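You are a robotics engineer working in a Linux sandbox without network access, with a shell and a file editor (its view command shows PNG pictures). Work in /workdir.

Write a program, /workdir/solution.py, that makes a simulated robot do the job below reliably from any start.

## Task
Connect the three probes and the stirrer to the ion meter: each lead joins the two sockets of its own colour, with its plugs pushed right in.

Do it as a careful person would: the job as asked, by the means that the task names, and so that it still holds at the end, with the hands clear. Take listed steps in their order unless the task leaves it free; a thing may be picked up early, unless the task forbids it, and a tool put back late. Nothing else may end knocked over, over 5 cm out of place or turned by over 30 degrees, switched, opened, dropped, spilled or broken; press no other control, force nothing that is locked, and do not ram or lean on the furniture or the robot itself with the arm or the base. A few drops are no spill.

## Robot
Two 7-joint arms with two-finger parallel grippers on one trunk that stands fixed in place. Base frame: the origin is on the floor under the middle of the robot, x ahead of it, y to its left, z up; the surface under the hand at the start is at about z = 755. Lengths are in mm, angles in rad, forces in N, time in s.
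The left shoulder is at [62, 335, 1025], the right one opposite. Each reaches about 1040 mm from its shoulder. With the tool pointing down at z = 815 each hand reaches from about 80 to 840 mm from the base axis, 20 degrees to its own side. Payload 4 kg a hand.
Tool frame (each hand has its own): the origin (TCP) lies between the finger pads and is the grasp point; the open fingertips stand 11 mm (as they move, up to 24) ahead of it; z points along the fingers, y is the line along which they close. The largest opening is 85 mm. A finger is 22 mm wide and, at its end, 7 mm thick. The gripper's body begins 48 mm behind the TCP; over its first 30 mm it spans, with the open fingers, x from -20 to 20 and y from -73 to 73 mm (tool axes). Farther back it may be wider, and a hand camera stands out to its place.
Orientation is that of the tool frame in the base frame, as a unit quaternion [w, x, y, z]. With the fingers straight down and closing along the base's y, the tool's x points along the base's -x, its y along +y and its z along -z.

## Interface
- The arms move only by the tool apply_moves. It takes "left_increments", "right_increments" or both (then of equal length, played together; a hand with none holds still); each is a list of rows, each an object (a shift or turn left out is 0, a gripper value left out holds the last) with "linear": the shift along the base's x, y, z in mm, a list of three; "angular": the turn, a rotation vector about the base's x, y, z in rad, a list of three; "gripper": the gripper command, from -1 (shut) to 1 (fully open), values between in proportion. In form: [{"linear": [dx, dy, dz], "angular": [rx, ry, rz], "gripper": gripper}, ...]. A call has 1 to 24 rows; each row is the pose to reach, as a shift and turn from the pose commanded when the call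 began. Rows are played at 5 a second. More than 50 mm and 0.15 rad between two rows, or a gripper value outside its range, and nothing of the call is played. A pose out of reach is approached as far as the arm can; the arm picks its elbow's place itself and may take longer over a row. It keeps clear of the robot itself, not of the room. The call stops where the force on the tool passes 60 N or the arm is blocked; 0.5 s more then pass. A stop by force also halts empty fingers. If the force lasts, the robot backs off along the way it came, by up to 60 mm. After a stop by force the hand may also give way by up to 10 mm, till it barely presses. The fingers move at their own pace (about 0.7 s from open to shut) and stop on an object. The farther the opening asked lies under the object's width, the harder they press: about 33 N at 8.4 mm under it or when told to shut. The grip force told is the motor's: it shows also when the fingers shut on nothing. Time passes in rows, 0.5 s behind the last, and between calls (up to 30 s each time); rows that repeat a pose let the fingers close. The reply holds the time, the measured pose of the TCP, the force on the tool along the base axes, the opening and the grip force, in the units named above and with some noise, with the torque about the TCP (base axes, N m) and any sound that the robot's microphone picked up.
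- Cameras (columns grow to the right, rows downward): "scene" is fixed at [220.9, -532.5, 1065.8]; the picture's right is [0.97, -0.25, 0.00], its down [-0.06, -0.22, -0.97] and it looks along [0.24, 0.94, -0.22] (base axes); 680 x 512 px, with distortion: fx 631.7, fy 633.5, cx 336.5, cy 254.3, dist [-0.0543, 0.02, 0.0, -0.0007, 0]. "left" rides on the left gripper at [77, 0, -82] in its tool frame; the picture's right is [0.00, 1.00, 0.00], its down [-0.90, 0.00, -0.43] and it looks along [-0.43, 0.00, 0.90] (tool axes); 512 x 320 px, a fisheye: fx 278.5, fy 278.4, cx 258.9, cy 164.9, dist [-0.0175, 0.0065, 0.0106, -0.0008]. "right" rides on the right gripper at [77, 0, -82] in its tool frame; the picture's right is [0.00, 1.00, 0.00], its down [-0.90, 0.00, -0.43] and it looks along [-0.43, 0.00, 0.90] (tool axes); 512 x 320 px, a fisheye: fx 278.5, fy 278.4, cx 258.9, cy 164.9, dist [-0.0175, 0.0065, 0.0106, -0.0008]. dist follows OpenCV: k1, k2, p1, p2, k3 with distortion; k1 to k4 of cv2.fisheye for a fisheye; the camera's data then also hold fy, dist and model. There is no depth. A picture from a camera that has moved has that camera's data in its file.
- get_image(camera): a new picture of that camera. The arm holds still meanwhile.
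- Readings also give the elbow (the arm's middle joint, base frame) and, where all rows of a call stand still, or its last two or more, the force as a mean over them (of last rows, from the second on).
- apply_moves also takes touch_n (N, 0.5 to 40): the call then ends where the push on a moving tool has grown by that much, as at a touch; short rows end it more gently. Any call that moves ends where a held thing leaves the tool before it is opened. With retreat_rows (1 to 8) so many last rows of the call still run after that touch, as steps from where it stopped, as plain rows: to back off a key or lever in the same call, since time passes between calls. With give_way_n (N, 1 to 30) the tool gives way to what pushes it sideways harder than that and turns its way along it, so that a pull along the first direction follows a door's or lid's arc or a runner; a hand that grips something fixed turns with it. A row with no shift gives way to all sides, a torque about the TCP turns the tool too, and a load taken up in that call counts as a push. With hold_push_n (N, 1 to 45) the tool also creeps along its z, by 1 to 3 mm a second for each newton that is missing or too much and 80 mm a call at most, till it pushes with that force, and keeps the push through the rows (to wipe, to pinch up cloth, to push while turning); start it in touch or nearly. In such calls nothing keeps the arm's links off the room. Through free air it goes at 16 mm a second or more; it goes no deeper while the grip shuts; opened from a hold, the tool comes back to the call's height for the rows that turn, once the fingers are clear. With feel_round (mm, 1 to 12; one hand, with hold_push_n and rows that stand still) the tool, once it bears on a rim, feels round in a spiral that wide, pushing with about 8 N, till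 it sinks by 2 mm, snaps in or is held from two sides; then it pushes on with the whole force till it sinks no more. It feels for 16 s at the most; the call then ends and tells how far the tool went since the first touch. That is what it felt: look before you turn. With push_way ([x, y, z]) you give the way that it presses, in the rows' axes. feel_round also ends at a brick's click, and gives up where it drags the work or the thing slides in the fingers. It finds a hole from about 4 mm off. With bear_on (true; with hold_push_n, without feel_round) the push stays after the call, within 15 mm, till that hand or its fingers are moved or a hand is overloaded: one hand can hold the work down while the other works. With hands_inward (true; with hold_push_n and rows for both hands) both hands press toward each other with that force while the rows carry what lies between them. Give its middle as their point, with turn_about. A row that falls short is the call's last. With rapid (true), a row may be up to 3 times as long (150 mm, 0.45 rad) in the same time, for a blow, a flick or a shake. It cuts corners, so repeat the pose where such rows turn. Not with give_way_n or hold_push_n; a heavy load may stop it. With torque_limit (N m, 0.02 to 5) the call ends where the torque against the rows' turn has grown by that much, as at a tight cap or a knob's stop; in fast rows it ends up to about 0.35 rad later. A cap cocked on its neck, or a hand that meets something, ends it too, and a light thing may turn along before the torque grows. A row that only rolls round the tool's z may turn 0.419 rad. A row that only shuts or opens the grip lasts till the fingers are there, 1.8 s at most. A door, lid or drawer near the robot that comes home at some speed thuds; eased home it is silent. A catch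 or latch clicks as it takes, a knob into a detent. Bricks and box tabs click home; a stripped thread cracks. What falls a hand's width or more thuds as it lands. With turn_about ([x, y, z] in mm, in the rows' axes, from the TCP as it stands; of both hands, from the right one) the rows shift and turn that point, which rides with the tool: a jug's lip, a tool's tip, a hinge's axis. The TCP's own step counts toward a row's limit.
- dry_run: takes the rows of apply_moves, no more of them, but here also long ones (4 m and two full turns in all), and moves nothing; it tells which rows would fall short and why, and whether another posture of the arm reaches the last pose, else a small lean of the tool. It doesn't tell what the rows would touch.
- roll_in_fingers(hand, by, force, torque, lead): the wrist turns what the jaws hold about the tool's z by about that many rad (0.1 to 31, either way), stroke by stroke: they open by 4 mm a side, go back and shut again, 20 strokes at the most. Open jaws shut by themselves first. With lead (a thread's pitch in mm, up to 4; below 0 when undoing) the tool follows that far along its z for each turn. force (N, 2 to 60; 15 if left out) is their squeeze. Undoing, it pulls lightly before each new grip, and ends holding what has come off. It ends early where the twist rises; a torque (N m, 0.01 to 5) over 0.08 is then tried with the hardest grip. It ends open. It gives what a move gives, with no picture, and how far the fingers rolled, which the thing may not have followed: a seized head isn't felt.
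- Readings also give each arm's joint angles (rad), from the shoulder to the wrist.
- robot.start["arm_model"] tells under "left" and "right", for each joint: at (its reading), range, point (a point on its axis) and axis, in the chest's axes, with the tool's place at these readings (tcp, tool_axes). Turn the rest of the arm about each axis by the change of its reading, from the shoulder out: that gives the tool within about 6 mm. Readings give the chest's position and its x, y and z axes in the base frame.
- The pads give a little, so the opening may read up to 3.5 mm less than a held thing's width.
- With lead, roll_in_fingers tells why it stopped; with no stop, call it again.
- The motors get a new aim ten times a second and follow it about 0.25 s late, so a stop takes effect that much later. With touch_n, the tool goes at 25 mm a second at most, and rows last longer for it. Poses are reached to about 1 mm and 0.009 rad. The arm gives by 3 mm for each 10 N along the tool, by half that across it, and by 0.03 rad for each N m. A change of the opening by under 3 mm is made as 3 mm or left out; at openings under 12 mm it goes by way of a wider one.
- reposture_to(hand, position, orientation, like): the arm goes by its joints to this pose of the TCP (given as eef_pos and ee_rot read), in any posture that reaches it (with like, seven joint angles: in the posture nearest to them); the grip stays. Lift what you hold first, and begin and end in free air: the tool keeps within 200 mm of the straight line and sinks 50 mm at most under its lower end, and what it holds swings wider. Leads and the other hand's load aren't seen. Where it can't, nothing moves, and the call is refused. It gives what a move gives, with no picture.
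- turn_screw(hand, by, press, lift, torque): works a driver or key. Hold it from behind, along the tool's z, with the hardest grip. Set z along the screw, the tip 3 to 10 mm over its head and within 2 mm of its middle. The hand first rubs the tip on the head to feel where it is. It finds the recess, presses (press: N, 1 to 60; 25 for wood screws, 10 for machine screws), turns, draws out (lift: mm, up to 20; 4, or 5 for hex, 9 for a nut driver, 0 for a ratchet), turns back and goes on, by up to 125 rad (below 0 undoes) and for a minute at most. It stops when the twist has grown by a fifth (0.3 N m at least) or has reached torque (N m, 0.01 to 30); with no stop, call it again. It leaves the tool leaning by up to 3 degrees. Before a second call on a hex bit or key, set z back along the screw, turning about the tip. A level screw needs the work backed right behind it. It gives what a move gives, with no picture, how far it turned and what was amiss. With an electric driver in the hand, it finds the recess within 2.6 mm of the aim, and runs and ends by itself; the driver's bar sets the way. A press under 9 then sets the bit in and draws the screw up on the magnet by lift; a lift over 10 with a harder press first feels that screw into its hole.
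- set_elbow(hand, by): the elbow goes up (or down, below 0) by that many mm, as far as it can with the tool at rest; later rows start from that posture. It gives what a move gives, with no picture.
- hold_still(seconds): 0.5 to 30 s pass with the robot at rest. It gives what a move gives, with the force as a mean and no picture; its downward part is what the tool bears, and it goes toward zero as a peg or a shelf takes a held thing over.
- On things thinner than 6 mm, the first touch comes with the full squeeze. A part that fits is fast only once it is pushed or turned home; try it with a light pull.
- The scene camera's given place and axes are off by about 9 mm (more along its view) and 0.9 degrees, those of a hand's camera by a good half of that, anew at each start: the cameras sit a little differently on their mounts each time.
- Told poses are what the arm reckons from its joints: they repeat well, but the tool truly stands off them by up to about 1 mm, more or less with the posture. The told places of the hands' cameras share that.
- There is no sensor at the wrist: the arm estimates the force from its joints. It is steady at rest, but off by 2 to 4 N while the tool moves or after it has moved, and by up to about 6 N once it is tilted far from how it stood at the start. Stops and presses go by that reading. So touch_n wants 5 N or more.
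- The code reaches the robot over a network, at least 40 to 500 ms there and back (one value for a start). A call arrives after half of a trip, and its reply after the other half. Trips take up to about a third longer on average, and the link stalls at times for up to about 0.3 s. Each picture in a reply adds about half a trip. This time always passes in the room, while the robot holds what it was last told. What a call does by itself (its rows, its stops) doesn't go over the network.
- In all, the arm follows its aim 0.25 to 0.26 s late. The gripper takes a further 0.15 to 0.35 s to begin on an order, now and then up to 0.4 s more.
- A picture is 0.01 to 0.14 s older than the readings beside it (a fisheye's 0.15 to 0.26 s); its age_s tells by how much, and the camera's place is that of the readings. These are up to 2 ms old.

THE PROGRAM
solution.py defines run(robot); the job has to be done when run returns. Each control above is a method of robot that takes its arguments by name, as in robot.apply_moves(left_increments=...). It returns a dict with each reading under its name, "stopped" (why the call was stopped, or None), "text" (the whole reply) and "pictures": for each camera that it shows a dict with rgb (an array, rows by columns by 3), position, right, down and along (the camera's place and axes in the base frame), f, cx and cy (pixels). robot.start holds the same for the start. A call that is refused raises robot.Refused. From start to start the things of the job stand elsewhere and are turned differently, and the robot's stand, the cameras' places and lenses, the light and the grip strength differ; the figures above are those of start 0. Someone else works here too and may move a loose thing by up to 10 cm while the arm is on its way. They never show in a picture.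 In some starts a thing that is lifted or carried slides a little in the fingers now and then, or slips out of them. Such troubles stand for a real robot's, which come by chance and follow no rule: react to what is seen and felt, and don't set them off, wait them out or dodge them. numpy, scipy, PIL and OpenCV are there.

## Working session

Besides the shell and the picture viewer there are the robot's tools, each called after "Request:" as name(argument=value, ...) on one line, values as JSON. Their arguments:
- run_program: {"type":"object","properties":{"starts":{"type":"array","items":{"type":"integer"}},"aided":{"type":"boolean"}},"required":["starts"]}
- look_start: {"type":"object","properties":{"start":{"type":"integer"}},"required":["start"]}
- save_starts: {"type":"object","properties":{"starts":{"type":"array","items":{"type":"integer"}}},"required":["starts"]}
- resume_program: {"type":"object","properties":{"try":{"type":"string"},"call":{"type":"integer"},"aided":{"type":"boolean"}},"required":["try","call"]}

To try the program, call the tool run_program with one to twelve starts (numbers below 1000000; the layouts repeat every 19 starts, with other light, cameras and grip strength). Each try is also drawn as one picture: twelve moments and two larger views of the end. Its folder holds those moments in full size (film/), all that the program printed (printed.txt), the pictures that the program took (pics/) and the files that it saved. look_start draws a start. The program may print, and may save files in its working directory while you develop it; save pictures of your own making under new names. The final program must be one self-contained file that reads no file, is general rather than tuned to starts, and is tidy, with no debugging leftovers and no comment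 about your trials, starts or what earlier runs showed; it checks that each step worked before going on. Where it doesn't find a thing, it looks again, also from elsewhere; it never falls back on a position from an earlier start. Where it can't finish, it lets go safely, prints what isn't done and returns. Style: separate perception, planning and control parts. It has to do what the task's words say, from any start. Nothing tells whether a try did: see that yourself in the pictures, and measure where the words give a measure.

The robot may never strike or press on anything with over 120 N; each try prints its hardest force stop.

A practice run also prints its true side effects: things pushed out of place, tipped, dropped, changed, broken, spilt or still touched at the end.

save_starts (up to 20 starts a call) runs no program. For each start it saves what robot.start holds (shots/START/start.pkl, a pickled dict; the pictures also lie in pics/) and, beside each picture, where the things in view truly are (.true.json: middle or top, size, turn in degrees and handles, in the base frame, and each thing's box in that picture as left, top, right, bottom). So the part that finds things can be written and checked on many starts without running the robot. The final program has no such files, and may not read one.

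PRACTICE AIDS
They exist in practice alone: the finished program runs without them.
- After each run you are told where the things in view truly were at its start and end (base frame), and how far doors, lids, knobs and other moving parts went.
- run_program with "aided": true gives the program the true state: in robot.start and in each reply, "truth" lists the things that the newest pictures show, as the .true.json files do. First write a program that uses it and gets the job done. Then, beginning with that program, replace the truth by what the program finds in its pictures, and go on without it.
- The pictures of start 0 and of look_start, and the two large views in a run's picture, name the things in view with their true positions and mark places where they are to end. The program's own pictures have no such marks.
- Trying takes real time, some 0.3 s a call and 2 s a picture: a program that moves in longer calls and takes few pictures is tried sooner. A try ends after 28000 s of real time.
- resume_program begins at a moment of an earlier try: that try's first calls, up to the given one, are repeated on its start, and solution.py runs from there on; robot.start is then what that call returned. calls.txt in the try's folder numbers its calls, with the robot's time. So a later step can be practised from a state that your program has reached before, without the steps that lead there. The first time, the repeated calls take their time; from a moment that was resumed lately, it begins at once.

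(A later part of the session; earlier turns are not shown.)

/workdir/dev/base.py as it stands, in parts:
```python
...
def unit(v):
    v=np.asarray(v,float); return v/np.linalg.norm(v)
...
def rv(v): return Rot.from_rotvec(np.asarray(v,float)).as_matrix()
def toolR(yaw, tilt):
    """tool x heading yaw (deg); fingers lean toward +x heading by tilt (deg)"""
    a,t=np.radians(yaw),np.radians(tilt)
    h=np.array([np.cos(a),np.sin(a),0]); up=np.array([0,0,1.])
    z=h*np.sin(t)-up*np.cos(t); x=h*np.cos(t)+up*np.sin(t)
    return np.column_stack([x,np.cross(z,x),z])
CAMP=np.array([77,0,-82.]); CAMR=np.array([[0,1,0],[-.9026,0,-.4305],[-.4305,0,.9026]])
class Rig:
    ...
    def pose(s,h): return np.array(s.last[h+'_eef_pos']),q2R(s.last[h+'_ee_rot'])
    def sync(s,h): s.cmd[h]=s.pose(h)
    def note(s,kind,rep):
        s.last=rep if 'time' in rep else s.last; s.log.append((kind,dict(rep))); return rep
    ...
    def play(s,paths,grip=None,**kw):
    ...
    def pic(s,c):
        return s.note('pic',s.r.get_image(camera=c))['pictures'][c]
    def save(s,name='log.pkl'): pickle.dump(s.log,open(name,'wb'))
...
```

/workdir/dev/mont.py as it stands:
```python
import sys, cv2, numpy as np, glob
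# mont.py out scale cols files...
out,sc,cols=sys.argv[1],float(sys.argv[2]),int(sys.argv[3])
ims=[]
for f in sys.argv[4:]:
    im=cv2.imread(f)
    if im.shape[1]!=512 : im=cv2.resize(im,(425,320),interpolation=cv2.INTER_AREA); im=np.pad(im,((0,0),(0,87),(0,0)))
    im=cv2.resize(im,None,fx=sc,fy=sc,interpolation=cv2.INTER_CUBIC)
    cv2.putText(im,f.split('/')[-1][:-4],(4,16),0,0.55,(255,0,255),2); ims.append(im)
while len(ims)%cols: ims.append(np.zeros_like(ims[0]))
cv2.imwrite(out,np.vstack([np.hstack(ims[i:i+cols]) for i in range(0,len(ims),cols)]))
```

View /workdir/v/a.png

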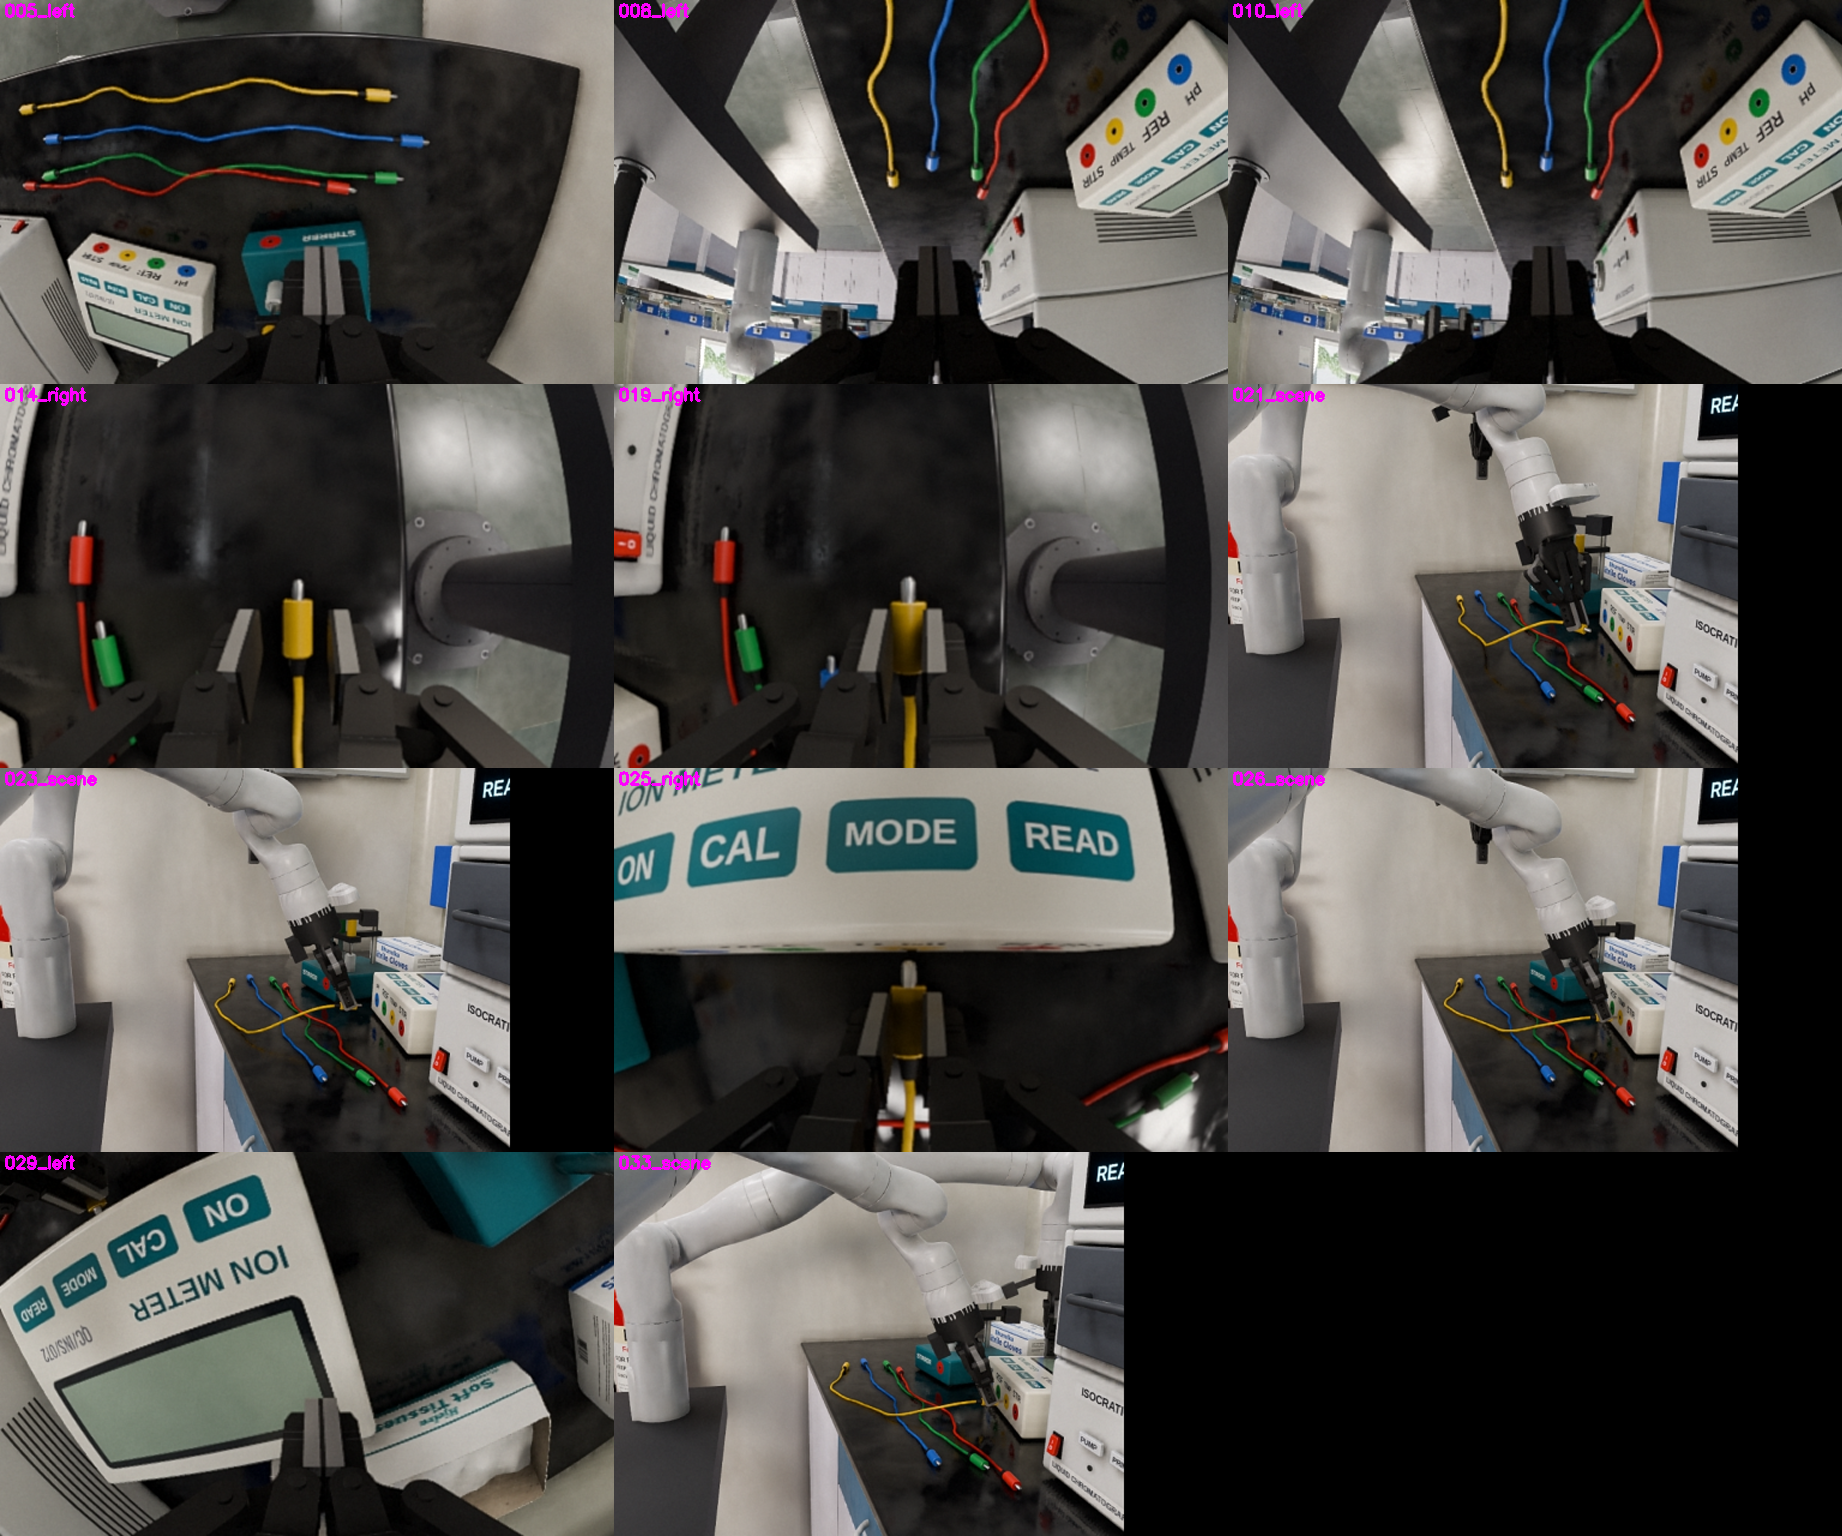

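```bash
cd /workdir/dev; cat > e5.py <<'EOF'
def held(t,h=5.5,back=21.5):
    t=np.radians(t); f=np.array([np.cos(t),0,np.sin(t)]); u=np.array([np.sin(t),0,-np.cos(t)])
    return np.array([-11,0,24.])+f*back+u*h, f
n=unit([45,-9.9,0]); m=np.array([-n[1],n[0],0]); up=np.array([0,0,1.]); A=np.array([n,m,up])
S=np.array([623.7,138.97,789]); R0=toolR(np.degrees(np.arctan2(n[1],n[0])),25); o,a=held(25)
def run(robot):
    g=Rig(robot); h='right'; T=[0]
    def mv(rows,tag=None,**kw):
        r=g.note('m',robot.apply_moves(right_increments=rows,**kw))
        if tag:
            p,R=g.pose(h)
            print(f"  {tag} dt {r['time']-T[0]:.1f} tip",A@(p+R@o-S),'rot',np.degrees(A@Rot.from_matrix(R@R0.T).as_rotvec()).round(1),'F',(A@r[h+'_contact_force']).round(1),r['stopped'] and r['stopped'][:60] or '',[l.replace('the right tool went since the first touch','') for l in r['text'].split('\n') if not l.startswith(('left_','right_','chest','time','left joints','right joints'))],[((A@(t['centre']-S)).round(1).tolist(),t['tilt']) for t in r['truth'] if t['name']=='ion meter' or ('lead p' in t['name'] and t['centre'][2]>770)])
        T[0]=r['time']; return r
    def to(off,tag=None,k=2):
        for i in range(k):
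            p,R=g.pose(h); r=mv([{'linear':(S+A.T@off-R0@o-p).tolist(),'angular':Rot.from_matrix(R0@R.T).as_rotvec().tolist()}]*2,tag if i==k-1 else None)
    for meth,dy,dz in [(1,0,0),(1,0,-1),(1,0,1),(1,1,0),(1,-1,0),(1,0,-2),(1,0,2),(2,0,0),(2,0,-2),(2,2,2),(2,-3,0)]:
        print('trial',meth,dy,dz)
        to([-12,dy,dz],'pre')
        if meth==1: r=mv([{}]*15,'push',hold_push_n=25,push_way=n.tolist())
        else: r=mv([{}]*3,'feel',hold_push_n=25,feel_round=4,push_way=n.tolist())
        if 'snap' in r['text']:
            mv([{'gripper':-.5}]*3,'open'); mv([{'linear':(-n*15).tolist()}]*2); to([0,0,0],k=2); mv([{'gripper':-1}]*4,'regrip')
            mv([{'linear':(-n*k).tolist()} for k in(5,10,15,20,25,30)],'pull')
        else: mv([{'linear':(-n*k).tolist()} for k in(5,10,15,20,25,30)],'back')
        if g.last[h+'_opening']<9: break
    g.save()
EOF
cat base.py e5.py > ../solution.py
```

```text
(no output)
```

Request:
resume_program(try="007_start0", call=29, aided=true)

```text
start 0: the program ran to its end; ended at 203 s after 59 calls; force stops 0; side effects: im meter is still touched; im yellow lead a is still touched; picture: runs/008_start0/film.png
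truly, at the start (base frame, mm): yellow lead middle [411.0, 228.0, 758.0]; yellow lead plug middle [406.0, -14.0, 761.0], turned -1.0 degrees; yellow lead plug middle [421.0, 470.0, 761.0], turned -2.0 degrees; blue lead middle [462.0, 272.0, 758.0]; blue lead plug middle [455.0, 30.0, 761.0], turned -2.0 degrees; blue lead plug middle [473.0, 513.0, 761.0], turned -2.0 degrees; red lead middle [526.0, 190.0, 759.0]; red lead plug middle [527.0, -49.0, 761.0], turned 2.0 degrees; red lead plug middle [533.0, 428.0, 761.0], turned -9.0 degrees; green lead middle [506.0, 245.0, 758.0]; green lead plug middle [510.0, 6.0, 761.0], turned 10.0 degrees; green lead plug middle [520.0, 486.0, 761.0], turned -2.0 degrees; autosampler drawer middle [653.0, -152.0, 959.0], slid to 0.0 (shut 0.0, open 150.0); liquid chromatograph pump key middle [576.0, -120.0, 838.0], slid to -0.0 (shut 0.0, open 3.0); liquid chromatograph power switch middle [575.0, -60.0, 809.0], turned to 24.0 degrees (shut 0.0, open 24.0); liquid chromatograph prime key middle [576.0, -170.0, 838.0], slid to -0.0 (shut 0.0, open 3.0)
truly, at the end (base frame, mm): yellow lead middle [459.0, 278.0, 781.0]; yellow lead plug middle [611.0, 142.0, 781.0], turned 169.0 degrees; yellow lead plug middle [423.0, 489.0, 761.0], turned -20.0 degrees; blue lead middle [462.0, 272.0, 758.0]; blue lead plug middle [455.0, 30.0, 761.0], turned -2.0 degrees; blue lead plug middle [473.0, 513.0, 761.0], turned -2.0 degrees; red lead middle [526.0, 190.0, 759.0]; red lead plug middle [527.0, -49.0, 761.0], turned 2.0 degrees; red lead plug middle [533.0, 428.0, 761.0], turned -9.0 degrees; green lead middle [506.0, 245.0, 758.0]; green lead plug middle [510.0, 6.0, 761.0], turned 10.0 degrees; green lead plug middle [520.0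, 486.0, 761.0], turned -2.0 degrees; ion meter middle [715.0, 142.0, 794.0], turned -102.0 degrees; tissue box middle [920.0, 230.0, 791.0], turned -95.0 degrees; liquid chromatograph power switch middle [575.0, -60.0, 809.0], turned to 24.0 degrees (shut 0.0, open 24.0); probe stand middle [666.0, 397.0, 837.0], turned -83.0 degrees
truly, parts that move: autosampler drawer slides from 0 (shut) to 150 (open) mm: 0 at the start, 0 to 0 on the way, 0 at the end; liquid chromatograph pump key slides from 0 (shut) to 3 (open) mm: -0 at the start, -0 to -0 on the way, -0 at the end; liquid chromatograph power switch turns from 0 (shut) to 24 (open) degrees: 24 at the start, 24 to 24 on the way, 24 at the end; liquid chromatograph prime key slides from 0 (shut) to 3 (open) mm: -0 at the start, -0 to -0 on the way, -0 at the end; column cabinet drawer slides from 0 (shut) to 360 (open) mm: 0 at the start, 0 to 0 on the way, 0 at the end
.0 mm and 0.0 rad)", ': [2.3, -2.1, 3.2]'] [([-17.9, -0.8, 1.0], 87), ([85.4, 22.9, 5.0], 0)]
  back dt 2.1 tip [-24.04  -5.37   9.98] rot [ 1.6  0.1 -0.1] F [ 2.1 -0.4  0.5]  [] [([-37.5, -5.1, 7.0], 78), ([85.4, 22.9, 5.0], 0)]
trial 2 0 -2
  pre dt 1.7 tip [-11.48   0.56  -2.25] rot [-0.2  0.1  0. ] F [ 0.4 -0.8  0.2]  [] [([-25.4, 0.6, -5.0], 78), ([85.4, 22.9, 5.0], 0)]
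  feel dt 18.1 tip [-7.06  3.67 -2.17] rot [2.4 0.5 0.4] F [-7.3  0.1  2.1]  ["right hand out of reach, approached as far as the arm can: row 3 (row 3: the arm would meet the robot's body; short by 0.0 mm and 0.0 rad)", ': [0.7, 0.3, 0.1]'] [([-21.0, 3.6, -6.0], 73), ([85.4, 22.9, 5.0], 0)]
  back dt 2.0 tip [-30.21  -0.58  -2.05] rot [ 2.2 -0.1 -0. ] F [ 2.4 -1.5  1.2]  [] [([-44.6, -0.6, -6.0], 74), ([85.4, 22.9, 5.0], 0)]
trial 2 2 2
  pre dt 1.0 tip [-19.14   1.25   1.15] rot [ 0.8 -0.1 -0. ] F [2.8 0.5 0.1]  ['right hand out of reach, approached as far as the arm can: row 1 (row 1: the arm would meet the other arm; short by 7.0 mm and 0.017 rad)'] [([-33.9, 1.8, -3.0], 74), ([85.4, 22.9, 5.0], 0)]
  feel dt 18.1 tip [-3.61  4.41 -1.97] rot [1.2 0.7 0.3] F [-6.   0.8  0.8]  ["right hand out of reach, approached as far as the arm can: row 3 (row 3: the arm would meet the robot's body; short by 0.0 mm and 0.0 rad)", ': [3.7, 0.9, -1.4]'] [([-19.0, 4.0, -7.0], 58), ([85.6, 21.9, 5.0], 0)]
  back dt 2.0 tip [-26.73   2.58   0.3 ] rot [ 0.7 -0.3  0.4] F [ 1.9  0.2 -0.7]  [] [([-42.1, 2.0, -5.0], 59), ([85.6, 21.9, 5.0], 0)]
trial 2 -3 0
  pre dt 1.1 tip [-11.82  -3.4   -0.21] rot [-0.3 -0.2 -0.1] F [ 1.9  0.3 -0.1]  [] [([-27.5, -4.0, -5.0], 59), ([85.6, 21.9, 5.0], 0)]
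  feel dt 11.8 tip [ 5.33  0.34 -1.14] rot [-0.2  3.1  0.7] F [-1.7  0.6 -0.5] stopped in row 3 (left hand): the arm was blocked (arm near  ["right hand out of reach, approached as far as the arm can: row 1, 3 (row 1: the arm would meet the robot's body; short by 0.0 mm and 0.0 rad)", ': [9.9, -0.3, 0.4]', 'stops so far: 1', 'stopped in row 3 (left hand): the arm was blocked (arm near the other arm); the commanded pose is now the measured one'] [([-12.1, 0.4, -7.0], 38), ([88.5, 22.6, 5.0], 0)]
  back dt 0.9 tip [ 5.25  0.16 -1.74] rot [-0.3  2.8  0.6] F [-0.1 -0.5  1.4] stopped in row 1 (left hand): the arm was blocked (arm near  ['stops so far: 2', 'stopped in row 1 (left hand): the arm was blocked (arm near the other arm); the commanded pose is now the measured one'] [([-12.1, 0.4, -7.0], 39), ([88.5, 22.6, 5.0], 0)]
```

```bash
cd /workdir; cat $(ls -d runs/* | tail -1)/printed.txt
```

```text
trial 1 0 0
  pre dt 1.1 tip [-12.06  -0.07  -0.37] rot [ 0.2 -0.1 -0. ] F [0.9 0.9 0.8]  [] [([-26.4, 0.4, 0.0], 90), ([85.4, 22.9, 5.0], 0)]
  push dt 3.8 tip [ 1.5  -0.37 -0.36] rot [-0.5  1.5 -0. ] F [-25.1 -12.1   8. ]  ['heard: snap'] [([-13.1, 0.2, 0.0], 90), ([85.4, 22.9, 5.0], 0)]
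  open dt 2.6 tip [ 1.15 -0.6   0.04] rot [-0.4  1.5  0. ] F [ 1.2 -1.1  0.1]  [] [([-12.8, -0.7, 0.0], 90), ([85.4, 22.9, 5.0], 0)]
  regrip dt 2.2 tip [-0.21 -0.86 -0.46] rot [ 0.  -0.1  0.1] F [ 0.9  1.1 -0.4]  [] [([-12.8, -0.7, 0.0], 90), ([85.4, 22.9, 5.0], 0)]
  pull dt 2.1 tip [-29.61  -0.66  -0.32] rot [-0.  -0.2 -0.1] F [ 1.9 -0.4 -0.1]  ['heard: pop'] [([-42.7, -0.1, 0.0], 90), ([85.4, 22.9, 5.0], 0)]
trial 1 0 -1
  pre dt 1.2 tip [-12.36   0.06  -0.32] rot [-0.  -0.2 -0.1] F [ 1.6  1.4 -0.4]  [] [([-25.4, 0.6, 0.0], 90), ([85.4, 22.9, 5.0], 0)]
  push dt 1.2 tip [-9.04 -0.47 -0.57] rot [ 0.  -0.3 -0.2] F [ 1.  -1.2  2.2]  ["right hand out of reach, approached as far as the arm can: row 1 (row 1: the arm would meet the robot's body; short by 0.0 mm and 0.0 rad)"] [([-22.1, -0.7, 0.0], 91), ([85.4, 22.9, 5.0], 0)]
  back dt 1.9 tip [-39.68   0.65  -0.78] rot [ 0.1 -0.3 -0. ] F [1.6 0.7 1.6]  [] [([-52.1, 0.9, -1.0], 91), ([85.4, 22.9, 5.0], 0)]
trial 1 0 1
  pre dt 1.0 tip [-30.52  -0.07  -0.3 ] rot [ 0.   0.3 -0. ] F [2.1 1.  0.6]  ['right hand out of reach, approached as far as the arm can: row 1 (row 1: the arm would meet the other arm; short by 19.0 mm and 0.0 rad)'] [([-42.7, -0.1, 0.0], 90), ([85.4, 22.9, 5.0], 0)]
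  push dt 1.0 tip [-28.06   0.37  -0.1 ] rot [ 0.   0.3 -0. ] F [ 0.5  0.2 -0.6]  ["right hand out of reach, approached as far as the arm can: row 1 (row 1: the arm would meet the robot's body; short by 0.0 mm and 0.0 rad)"] [([-40.7, 0.3, 0.0], 90), ([85.4, 22.9, 5.0], 0)]
  back dt 2.0 tip [-57.89   0.05   0.  ] rot [ 0.   0.3 -0. ] F [ 2.3 -0.5  0.4]  [] [([-70.3, -0.1, 1.0], 90), ([85.4, 22.9, 5.0], 0)]
trial 1 1 0
  pre dt 1.9 tip [-11.34   0.8   -0.46] rot [-0.  -0.1 -0.1] F [ 1.  -1.1  0.6]  [] [([-24.4, 0.8, 0.0], 91), ([85.4, 22.9, 5.0], 0)]
  push dt 3.8 tip [-0.06 -0.15 -0.5 ] rot [-0.8  1.3 -0.1] F [-25.5 -11.9   6.5]  ['heard: snap'] [([-13.1, 0.2, 0.0], 90), ([85.4, 22.9, 5.0], 0)]
  open dt 2.0 tip [ 0.53  0.18 -0.96] rot [-0.8  1.2 -0.1] F [ 1.1  0.  -0.9]  [] [([-13.1, 0.2, 0.0], 90), ([85.4, 22.9, 5.0], 0)]
  regrip dt 2.2 tip [-0.66 -0.17 -0.32] rot [ 0.  -0.5 -0.2] F [ 0.6 -2.3  1.9]  [] [([-13.1, 0.2, 0.0], 90), ([85.4, 22.9, 5.0], 0)]
  pull dt 1.9 tip [-30.63  -0.53   0.23] rot [-0.1 -0.3 -0.1] F [1.5 1.  0. ]  ['heard: pop'] [([-42.7, -0.1, 0.0], 90), ([85.4, 22.9, 5.0], 0)]
trial 1 -1 0
  pre dt 1.1 tip [-11.79  -0.91   0.03] rot [-0.  -0.3  0. ] F [1.7 1.1 0.7]  [] [([-24.0, -1.2, 0.0], 90), ([85.4, 22.9, 5.0], 0)]
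  push dt 3.8 tip [-0.39 -0.25 -0.56] rot [-0.7  1.2  0.1] F [-24.6  -9.1   5.8]  ['heard: snap'] [([-12.8, -0.7, 0.0], 90), ([85.4, 22.9, 5.0], 0)]
  open dt 2.6 tip [-0.8  -0.49 -0.03] rot [-0.6  1.1  0.1] F [ 1.7 -1.7 -0.5]  [] [([-12.8, -0.7, 0.0], 90), ([85.4, 22.9, 5.0], 0)]
  regrip dt 2.2 tip [ 1.89 -0.58  0.64] rot [ 0.2  0.2 -0. ] F [-1.   0.5  0.7]  [] [([-12.8, -0.7, 0.0], 90), ([85.4, 22.9, 5.0], 0)]
  pull dt 2.0 tip [-27.1   -1.27  -0.31] rot [ 0.1  0.  -0. ] F [1.9 0.6 0.6]  ['heard: pop'] [([-41.5, -0.9, -1.0], 90), ([85.4, 22.9, 5.0], 0)]
trial 1 0 -2
  pre dt 1.2 tip [-11.82   0.27  -2.66] rot [ 0.  -0.1  0.1] F [ 2.9 -0.9  0.6]  [] [([-26.4, 0.4, -3.0], 90), ([85.4, 22.9, 5.0], 0)]
  push dt 1.4 tip [-6.43  0.33 -1.16] rot [-0.2  0.7 -0.1] F [-12.   -6.4   6.3]  ["right hand out of reach, approached as far as the arm can: row 3 (row 3: the arm would meet the robot's body; short by 0.0 mm and 0.0 rad)"] [([-21.3, 0.5, -2.0], 90), ([85.4, 22.9, 5.0], 0)]
  back dt 2.0 tip [-26.2    0.22  -1.52] rot [ 0.2 -0.2  0.1] F [ 3.4  0.8 -0.5]  [] [([-40.7, 0.3, -2.0], 91), ([85.4, 22.9, 5.0], 0)]
trial 1 0 2
  pre dt 1.0 tip [-23.44   0.22  -1.12] rot [ 0.2 -0.2  0.1] F [1.6 0.7 0.5]  ['right hand out of reach, approached as far as the arm can: row 1 (row 1: the arm would meet the other arm; short by 12.0 mm and 0.0 rad)'] [([-38.5, -0.3, -2.0], 91), ([85.4, 22.9, 5.0], 0)]
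  push dt 1.8 tip [-2.6  -0.17 -0.33] rot [-0.2  0.3 -0.1] F [-10.5  -6.8   6.2]  ["right hand out of reach, approached as far as the arm can: row 5 (row 5: the arm would meet the robot's body; short by 0.0 mm and 0.0 rad)"] [([-17.0, -0.6, -1.0], 92), ([85.4, 22.9, 5.0], 0)]
  back dt 2.0 tip [-24.36   0.22  -1.12] rot [ 0.2 -0.2  0.1] F [ 2.5 -1.7  0.1]  [] [([-39.7, 0.5, -2.0], 93), ([85.4, 22.9, 5.0], 0)]
trial 2 0 0
  pre dt 1.0 tip [-23.26   0.16  -1.77] rot [ 0.2 -0.1  0.1] F [ 1.  -1.  -0.6]  ['right hand out of reach, approached as far as the arm can: row 1 (row 1: the arm would meet the other arm; short by 11.0 mm and 0.0 rad)'] [([-38.5, -0.3, -2.0], 93), ([85.4, 22.9, 5.0], 0)]
  feel dt 18.4 tip [-2.27 -0.97  2.04] rot [1.6 1.3 0.6] F [-4.7  4.1 -6.9]  ["right hand out of reach, approached as far as the arm can: row 3 (row 3: the arm would meet the robot's body; short by 0.0 mm and 0.0 rad)", ': [2.3, -2.1, 3.2]'] [([-17.9, -0.8, 1.0], 87), ([85.4, 22.9, 5.0], 0)]
  back dt 2.1 tip [-24.04  -5.37   9.98] rot [ 1.6  0.1 -0.1] F [ 2.1 -0.4  0.5]  [] [([-37.5, -5.1, 7.0], 78), ([85.4, 22.9, 5.0], 0)]
trial 2 0 -2
  pre dt 1.7 tip [-11.48   0.56  -2.25] rot [-0.2  0.1  0. ] F [ 0.4 -0.8  0.2]  [] [([-25.4, 0.6, -5.0], 78), ([85.4, 22.9, 5.0], 0)]
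  feel dt 18.1 tip [-7.06  3.67 -2.17] rot [2.4 0.5 0.4] F [-7.3  0.1  2.1]  ["right hand out of reach, approached as far as the arm can: row 3 (row 3: the arm would meet the robot's body; short by 0.0 mm and 0.0 rad)", ': [0.7, 0.3, 0.1]'] [([-21.0, 3.6, -6.0], 73), ([85.4, 22.9, 5.0], 0)]
  back dt 2.0 tip [-30.21  -0.58  -2.05] rot [ 2.2 -0.1 -0. ] F [ 2.4 -1.5  1.2]  [] [([-44.6, -0.6, -6.0], 74), ([85.4, 22.9, 5.0], 0)]
trial 2 2 2
  pre dt 1.0 tip [-19.14   1.25   1.15] rot [ 0.8 -0.1 -0. ] F [2.8 0.5 0.1]  ['right hand out of reach, approached as far as the arm can: row 1 (row 1: the arm would meet the other arm; short by 7.0 mm and 0.017 rad)'] [([-33.9, 1.8, -3.0], 74), ([85.4, 22.9, 5.0], 0)]
  feel dt 18.1 tip [-3.61  4.41 -1.97] rot [1.2 0.7 0.3] F [-6.   0.8  0.8]  ["right hand out of reach, approached as far as the arm can: row 3 (row 3: the arm would meet the robot's body; short by 0.0 mm and 0.0 rad)", ': [3.7, 0.9, -1.4]'] [([-19.0, 4.0, -7.0], 58), ([85.6, 21.9, 5.0], 0)]
  back dt 2.0 tip [-26.73   2.58   0.3 ] rot [ 0.7 -0.3  0.4] F [ 1.9  0.2 -0.7]  [] [([-42.1, 2.0, -5.0], 59), ([85.6, 21.9, 5.0], 0)]
trial 2 -3 0
  pre dt 1.1 tip [-11.82  -3.4   -0.21] rot [-0.3 -0.2 -0.1] F [ 1.9  0.3 -0.1]  [] [([-27.5, -4.0, -5.0], 59), ([85.6, 21.9, 5.0], 0)]
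  feel dt 11.8 tip [ 5.33  0.34 -1.14] rot [-0.2  3.1  0.7] F [-1.7  0.6 -0.5] stopped in row 3 (left hand): the arm was blocked (arm near  ["right hand out of reach, approached as far as the arm can: row 1, 3 (row 1: the arm would meet the robot's body; short by 0.0 mm and 0.0 rad)", ': [9.9, -0.3, 0.4]', 'stops so far: 1', 'stopped in row 3 (left hand): the arm was blocked (arm near the other arm); the commanded pose is now the measured one'] [([-12.1, 0.4, -7.0], 38), ([88.5, 22.6, 5.0], 0)]
  back dt 0.9 tip [ 5.25  0.16 -1.74] rot [-0.3  2.8  0.6] F [-0.1 -0.5  1.4] stopped in row 1 (left hand): the arm was blocked (arm near  ['stops so far: 2', 'stopped in row 1 (left hand): the arm was blocked (arm near the other arm); the commanded pose is now the measured one'] [([-12.1, 0.4, -7.0], 39), ([88.5, 22.6, 5.0], 0)]
```

```bash
cd /workdir
cd dev; cat > e6.py <<'EOF'
def att(yaw,tilt=0,head=0):
    return np.array([np.radians(yaw),np.radians(tilt)*np.cos(np.radians(head)),np.radians(tilt)*np.sin(np.radians(head))])
def attR(a): return rv([a[2],-a[1],0])@toolR(np.degrees(a[0]),0)
def Ratt(R):
    z=R[:,2]; t=np.arccos(np.clip(-z[2],-1,1)); l=z[:2]/(np.linalg.norm(z[:2])+1e-12)*t
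    x=rv([l[1],-l[0],0]).T@R[:,0]; y=np.arctan2(x[1],x[0])
    return np.array([y+2*np.pi if y<np.radians(-150) else y,l[0],l[1]])
def fly(g,h,p,a,grip=None):
    g.sync(h); p0,R0=g.cmd[h]; a0=Ratt(R0); p=np.array(p,float)
    n=int(max(1,np.ceil(np.linalg.norm(p-p0)/40),np.ceil(np.linalg.norm(a-a0)/.12)))
    pa=[(p0+(p-p0)*k/n,attR(a0+(a-a0)*k/n)) for k in range(1,n+1)]; pa+=[pa[-1]]*2
    r=g.play({h:pa},None if grip is None else {h:grip}); q,Q=g.pose(h)
    ex=[l for l in r['text'].split('\n') if not l.startswith(('left_','right_','chest','time','left joints','right joints'))]
    print(h,q.round(),'err %.1f %.3f'%(np.linalg.norm(q-p),Rot.from_matrix(Q@attR(a).T).magnitude()),np.round(r[h+'_joint angles'],2),np.round(r[h+'_elbow']),ex)
def look(g,h,T,d,a):
    R=attR(a); v=R@unit([-.5,0,.87]); fly(g,h,T-v*d-R@CAMP,a); g.pic(h)
def run(robot):
    g=Rig(robot)
    fly(g,'right',[360,-50,1060],att(180,-5,0)); g.pic('right')
    fly(g,'right',[370,-20,1020],att(180,20,0)); g.pic('right')
    fly(g,'right',[330,-200,1080],att(180))
    fly(g,'left',[380,330,1060],att(180,-5,0)); g.pic('left')
    fly(g,'left',[450,250,1040],att(180,22,0)); g.pic('left')
    th={t['name']:t for k,r in g.log for t in r['truth']}
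    if 'ion meter' not in th or 'probe stand' not in th: print('missing',list(th)); g.save(); return
    def frame(t):
        y=t['yaw']+90; return np.array([*t['centre'][:2],755.]),y,np.array([np.cos(np.radians(y)),np.sin(np.radians(y)),0])
    M,ym,nm=frame(th['ion meter']); S,ys,ns=frame(th['probe stand']); up=np.array([0,0,1.])
    print('LAYOUT',M,ym,S,ys,th['liquid chromatograph power switch']['centre'])
    F=S-ns*80+up*34; P=S-ns*25+up*165
    look(g,'left',(F+P)/2,290,att(180,25,ys))
    look(g,'left',P,220,att(150,30,-30))
    look(g,'left',(F+P)/2,290,att(90,30,20))
    look(g,'left',P,230,att(80,15,0))
    look(g,'left',(F+P)/2,300,att(10,50,0))
    look(g,'left',F,230,att(ys,45,ys))
    fly(g,'left',[430,440,960],att(90,25,90),grip=-.5); g.pic('left'); g.pic('scene')
    fly(g,'left',[380,480,1080],att(90))
    F=M-nm*85+up*34
    fly(g,'right',[380,50,1020],att(180,20,0))
    look(g,'right',F,280,att(180,25,ym+10))
    look(g,'right',F,230,att(140,35,ym+20))
    look(g,'right',F,240,att(90,35,ym+25))
    look(g,'right',F,230,att(45,45,ym+10))
    look(g,'right',F,230,att(ym,48,ym))
    look(g,'right',F,250,att(-50,35,ym-5))
    sw=th['liquid chromatograph power switch']['centre']
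    fly(g,'right',[sw[0]-120,sw[1]+80,960],att(-90,25,-90),grip=-.5); g.pic('right')
    g.save()
EOF
cat base.py e6.py > ../solution.py
```

```text
(no output)
```

Request:
run_program(starts=[0,17], aided=true)

```text
start 0: the program ran to its end; ended at 12 s after 9 calls; force stops 0; side effects: none; picture: runs/009_start0/film.png
truly, at the start (base frame, mm): yellow lead middle [411.0, 228.0, 758.0]; yellow lead plug middle [406.0, -14.0, 761.0], turned -1.0 degrees; yellow lead plug middle [421.0, 470.0, 761.0], turned -2.0 degrees; blue lead middle [462.0, 272.0, 758.0]; blue lead plug middle [455.0, 30.0, 761.0], turned -2.0 degrees; blue lead plug middle [473.0, 513.0, 761.0], turned -2.0 degrees; red lead middle [526.0, 190.0, 759.0]; red lead plug middle [527.0, -49.0, 761.0], turned 2.0 degrees; red lead plug middle [533.0, 428.0, 761.0], turned -9.0 degrees; green lead middle [506.0, 245.0, 758.0]; green lead plug middle [510.0, 6.0, 761.0], turned 10.0 degrees; green lead plug middle [520.0, 486.0, 761.0], turned -2.0 degrees; autosampler drawer middle [653.0, -152.0, 959.0], slid to 0.0 (shut 0.0, open 150.0); liquid chromatograph pump key middle [576.0, -120.0, 838.0], slid to -0.0 (shut 0.0, open 3.0); liquid chromatograph power switch middle [575.0, -60.0, 809.0], turned to 24.0 degrees (shut 0.0, open 24.0); liquid chromatograph prime key middle [576.0, -170.0, 838.0], slid to -0.0 (shut 0.0, open 3.0)
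truly, at the end (base frame, mm): yellow lead middle [411.0, 228.0, 758.0]; yellow lead plug middle [406.0, -14.0, 761.0], turned -1.0 degrees; yellow lead plug middle [421.0, 470.0, 761.0], turned -2.0 degrees; blue lead middle [462.0, 272.0, 758.0]; blue lead plug middle [455.0, 30.0, 761.0], turned -2.0 degrees; blue lead plug middle [473.0, 513.0, 761.0], turned -2.0 degrees; red lead middle [526.0, 190.0, 759.0]; red lead plug middle [527.0, -49.0, 761.0], turned 2.0 degrees; red lead plug middle [533.0, 428.0, 761.0], turned -9.0 degrees; green lead middle [506.0, 245.0, 758.0]; green lead plug middle [510.0, 6.0, 761.0], turned 10.0 degrees; green lead plug middle [520.0, 486.0, 761.0], turned -2.0 degrees; liquid chromatograph prime key middle [576.0, -170.0, 838.0], slid to -0.0 (shut 0.0, open 3.0); autosampler drawer middle [653.0, -152.0, 959.0], slid to 0.0 (shut 0.0, open 150.0); liquid chromatograph pump key middle [576.0, -120.0, 838.0], slid to -0.0 (shut 0.0, open 3.0); liquid chromatograph purge dial middle [554.0, -320.0, 825.0], turned to 0.0 degrees (shut 0.0, open 90.0)
truly, parts that move: autosampler drawer slides from 0 (shut) to 150 (open) mm: 0 at the start, 0 to 0 on the way, 0 at the end; liquid chromatograph pump key slides from 0 (shut) to 3 (open) mm: -0 at the start, -0 to -0 on the way, -0 at the end; liquid chromatograph power switch turns from 0 (shut) to 24 (open) degrees: 24 at the start, 24 to 24 on the way, 24 at the end; liquid chromatograph prime key slides from 0 (shut) to 3 (open) mm: -0 at the start, -0 to -0 on the way, -0 at the end; liquid chromatograph purge dial turns from 0 (shut) to 90 (open) degrees: 0 at the start, 0 to 0 on the way, 0 at the end
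right [ 360.  -50. 1060.] err 0.8 0.005 [ 0.74  0.29  0.05  1.47 -0.08  1.45  2.46] [ 153. -253. 1428.] []
right [ 370.  -20. 1020.] err 0.5 0.006 [1.01 0.2  0.03 1.78 0.34 0.99 1.99] [ 110. -261. 1437.] []
right [ 330. -200. 1080.] err 0.4 0.006 [ 0.65 -0.03  0.2   1.78  0.01  1.39  2.69] [  54. -342. 1445.] []
left [ 380.  330. 1060.] err 0.6 0.005 [ 0.57  0.1   0.65  1.73 -0.06  1.42 -3.06] [ 102.  311. 1443.] []
left [ 450.  250. 1041.] err 0.9 0.009 [ 1.8   0.33  1.91  1.99 -0.43  0.91 -2.86] [  41.  188. 1421.] []
missing ['yellow lead', 'yellow lead plug', 'blue lead', 'blue lead plug', 'red lead', 'red lead plug', 'green lead', 'green lead plug', 'liquid chromatograph pump key', 'autosampler drawer', 'liquid chromatograph power switch', 'liquid chromatograph prime key', 'liquid chromatograph purge dial']

start 17: the program ran to its end; ended at 13 s after 9 calls; force stops 0; side effects: none; picture: runs/009_start17/film.png
truly, at the start (base frame, mm): yellow lead middle [286.0, 127.0, 758.0]; yellow lead plug middle [302.0, -114.0, 761.0], turned 3.0 degrees; yellow lead plug middle [275.0, 369.0, 761.0], turned 3.0 degrees; blue lead middle [318.0, 226.0, 758.0]; blue lead plug middle [333.0, -16.0, 761.0], turned 3.0 degrees; blue lead plug middle [307.0, 467.0, 761.0], turned 3.0 degrees; red lead middle [391.0, 179.0, 758.0]; red lead plug middle [387.0, -63.0, 761.0], turned -1.0 degrees; red lead plug middle [399.0, 421.0, 761.0], turned -1.0 degrees; green lead middle [453.0, 260.0, 758.0]; green lead plug middle [448.0, 18.0, 761.0], turned -1.0 degrees; green lead plug middle [462.0, 501.0, 761.0], turned -1.0 degrees; liquid chromatograph power switch middle [475.0, -110.0, 809.0], turned to 24.0 degrees (shut 0.0, open 24.0);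 liquid chromatograph pump key middle [476.0, -170.0, 838.0], slid to -0.0 (shut 0.0, open 3.0); ion meter middle [584.0, 114.0, 794.0], turned -97.0 degrees; autosampler drawer middle [553.0, -202.0, 959.0], slid to 0.0 (shut 0.0, open 150.0)
truly, at the end (base frame, mm): yellow lead middle [286.0, 127.0, 758.0]; yellow lead plug middle [302.0, -114.0, 761.0], turned 3.0 degrees; yellow lead plug middle [275.0, 369.0, 761.0], turned 3.0 degrees; blue lead middle [318.0, 226.0, 758.0]; blue lead plug middle [333.0, -16.0, 761.0], turned 3.0 degrees; blue lead plug middle [307.0, 467.0, 761.0], turned 3.0 degrees; red lead middle [391.0, 179.0, 758.0]; red lead plug middle [387.0, -63.0, 761.0], turned -1.0 degrees; red lead plug middle [399.0, 421.0, 761.0], turned -1.0 degrees; green lead middle [453.0, 260.0, 758.0]; green lead plug middle [448.0, 18.0, 761.0], turned -1.0 degrees; green lead plug middle [462.0, 501.0, 761.0], turned -1.0 degrees; liquid chromatograph stop key middle [476.0, -365.0, 1103.0], slid to -0.0 (shut 0.0, open 3.0); autosampler drawer middle [553.0, -202.0, 959.0], slid to 0.0 (shut 0.0, open 150.0); liquid chromatograph prime key middle [476.0, -220.0, 838.0], slid to -0.0 (shut 0.0, open 3.0); liquid chromatograph pump key middle [476.0, -170.0, 838.0], slid to -0.0 (shut 0.0, open 3.0)
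truly, parts that move: liquid chromatograph power switch turns from 0 (shut) to 24 (open) degrees: 24 at the start, 24 to 24 on the way, 24 at the end; liquid chromatograph pump key slides from 0 (shut) to 3 (open) mm: -0 at the start, -0 to -0 on the way, -0 at the end; autosampler drawer slides from 0 (shut) to 150 (open) mm: 0 at the start, 0 to 0 on the way, 0 at the end; liquid chromatograph prime key slides from 0 (shut) to 3 (open) mm: -0 at the start, -0 to -0 on the way, -0 at the end; liquid chromatograph stop key slides from 0 (shut) to 3 (open) mm: -0 at the start, -0 to -0 on the way, -0 at the end
right [ 360.  -50. 1060.] err 0.3 0.005 [ 0.7   0.3  -0.01  1.46 -0.05  1.45  2.44] [ 157. -256. 1427.] []
right [ 370.  -20. 1020.] err 0.3 0.006 [ 0.96  0.2  -0.03  1.78  0.35  0.99  1.98] [ 112. -266. 1437.] []
right [ 330. -199. 1080.] err 0.9 0.004 [ 0.59 -0.03  0.14  1.78  0.    1.4   2.7 ] [  55. -340. 1445.] []
left [ 380.  330. 1060.] err 0.2 0.006 [ 0.56  0.1   0.63  1.73 -0.05  1.42 -3.06] [ 101.  312. 1443.] []
left [ 450.  250. 1040.] err 0.5 0.003 [ 1.8   0.34  1.92  2.   -0.44  0.91 -2.86] [  41.  186. 1420.] []
missing ['yellow lead', 'yellow lead plug', 'blue lead', 'blue lead plug', 'red lead', 'red lead plug', 'green lead', 'green lead plug', 'autosampler drawer', 'liquid chromatograph pump key', 'liquid chromatograph power switch', 'liquid chromatograph prime key', 'probe stand']
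```

```bash
cd /workdir; for d in $(ls -d runs/* | tail -2); do cat $d/printed.txt; done; python3 dev/mont.py v/a.png 0.9 4 $(ls $d/pics/*.png | tail -n +4)
```

```text
right [ 360.  -50. 1060.] err 0.8 0.005 [ 0.74  0.29  0.05  1.47 -0.08  1.45  2.46] [ 153. -253. 1428.] []
right [ 370.  -20. 1020.] err 0.5 0.006 [1.01 0.2  0.03 1.78 0.34 0.99 1.99] [ 110. -261. 1437.] []
right [ 330. -200. 1080.] err 0.4 0.006 [ 0.65 -0.03  0.2   1.78  0.01  1.39  2.69] [  54. -342. 1445.] []
left [ 380.  330. 1060.] err 0.6 0.005 [ 0.57  0.1   0.65  1.73 -0.06  1.42 -3.06] [ 102.  311. 1443.] []
left [ 450.  250. 1041.] err 0.9 0.009 [ 1.8   0.33  1.91  1.99 -0.43  0.91 -2.86] [  41.  188. 1421.] []
missing ['yellow lead', 'yellow lead plug', 'blue lead', 'blue lead plug', 'red lead', 'red lead plug', 'green lead', 'green lead plug', 'liquid chromatograph pump key', 'autosampler drawer', 'liquid chromatograph power switch', 'liquid chromatograph prime key', 'liquid chromatograph purge dial']
right [ 360.  -50. 1060.] err 0.3 0.005 [ 0.7   0.3  -0.01  1.46 -0.05  1.45  2.44] [ 157. -256. 1427.] []
right [ 370.  -20. 1020.] err 0.3 0.006 [ 0.96  0.2  -0.03  1.78  0.35  0.99  1.98] [ 112. -266. 1437.] []
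right [ 330. -199. 1080.] err 0.9 0.004 [ 0.59 -0.03  0.14  1.78  0.    1.4   2.7 ] [  55. -340. 1445.] []
left [ 380.  330. 1060.] err 0.2 0.006 [ 0.56  0.1   0.63  1.73 -0.05  1.42 -3.06] [ 101.  312. 1443.] []
left [ 450.  250. 1040.] err 0.5 0.003 [ 1.8   0.34  1.92  2.   -0.44  0.91 -2.86] [  41.  186. 1420.] []
missing ['yellow lead', 'yellow lead plug', 'blue lead', 'blue lead plug', 'red lead', 'red lead plug', 'green lead', 'green lead plug', 'autosampler drawer', 'liquid chromatograph pump key', 'liquid chromatograph power switch', 'liquid chromatograph prime key', 'probe stand']
```

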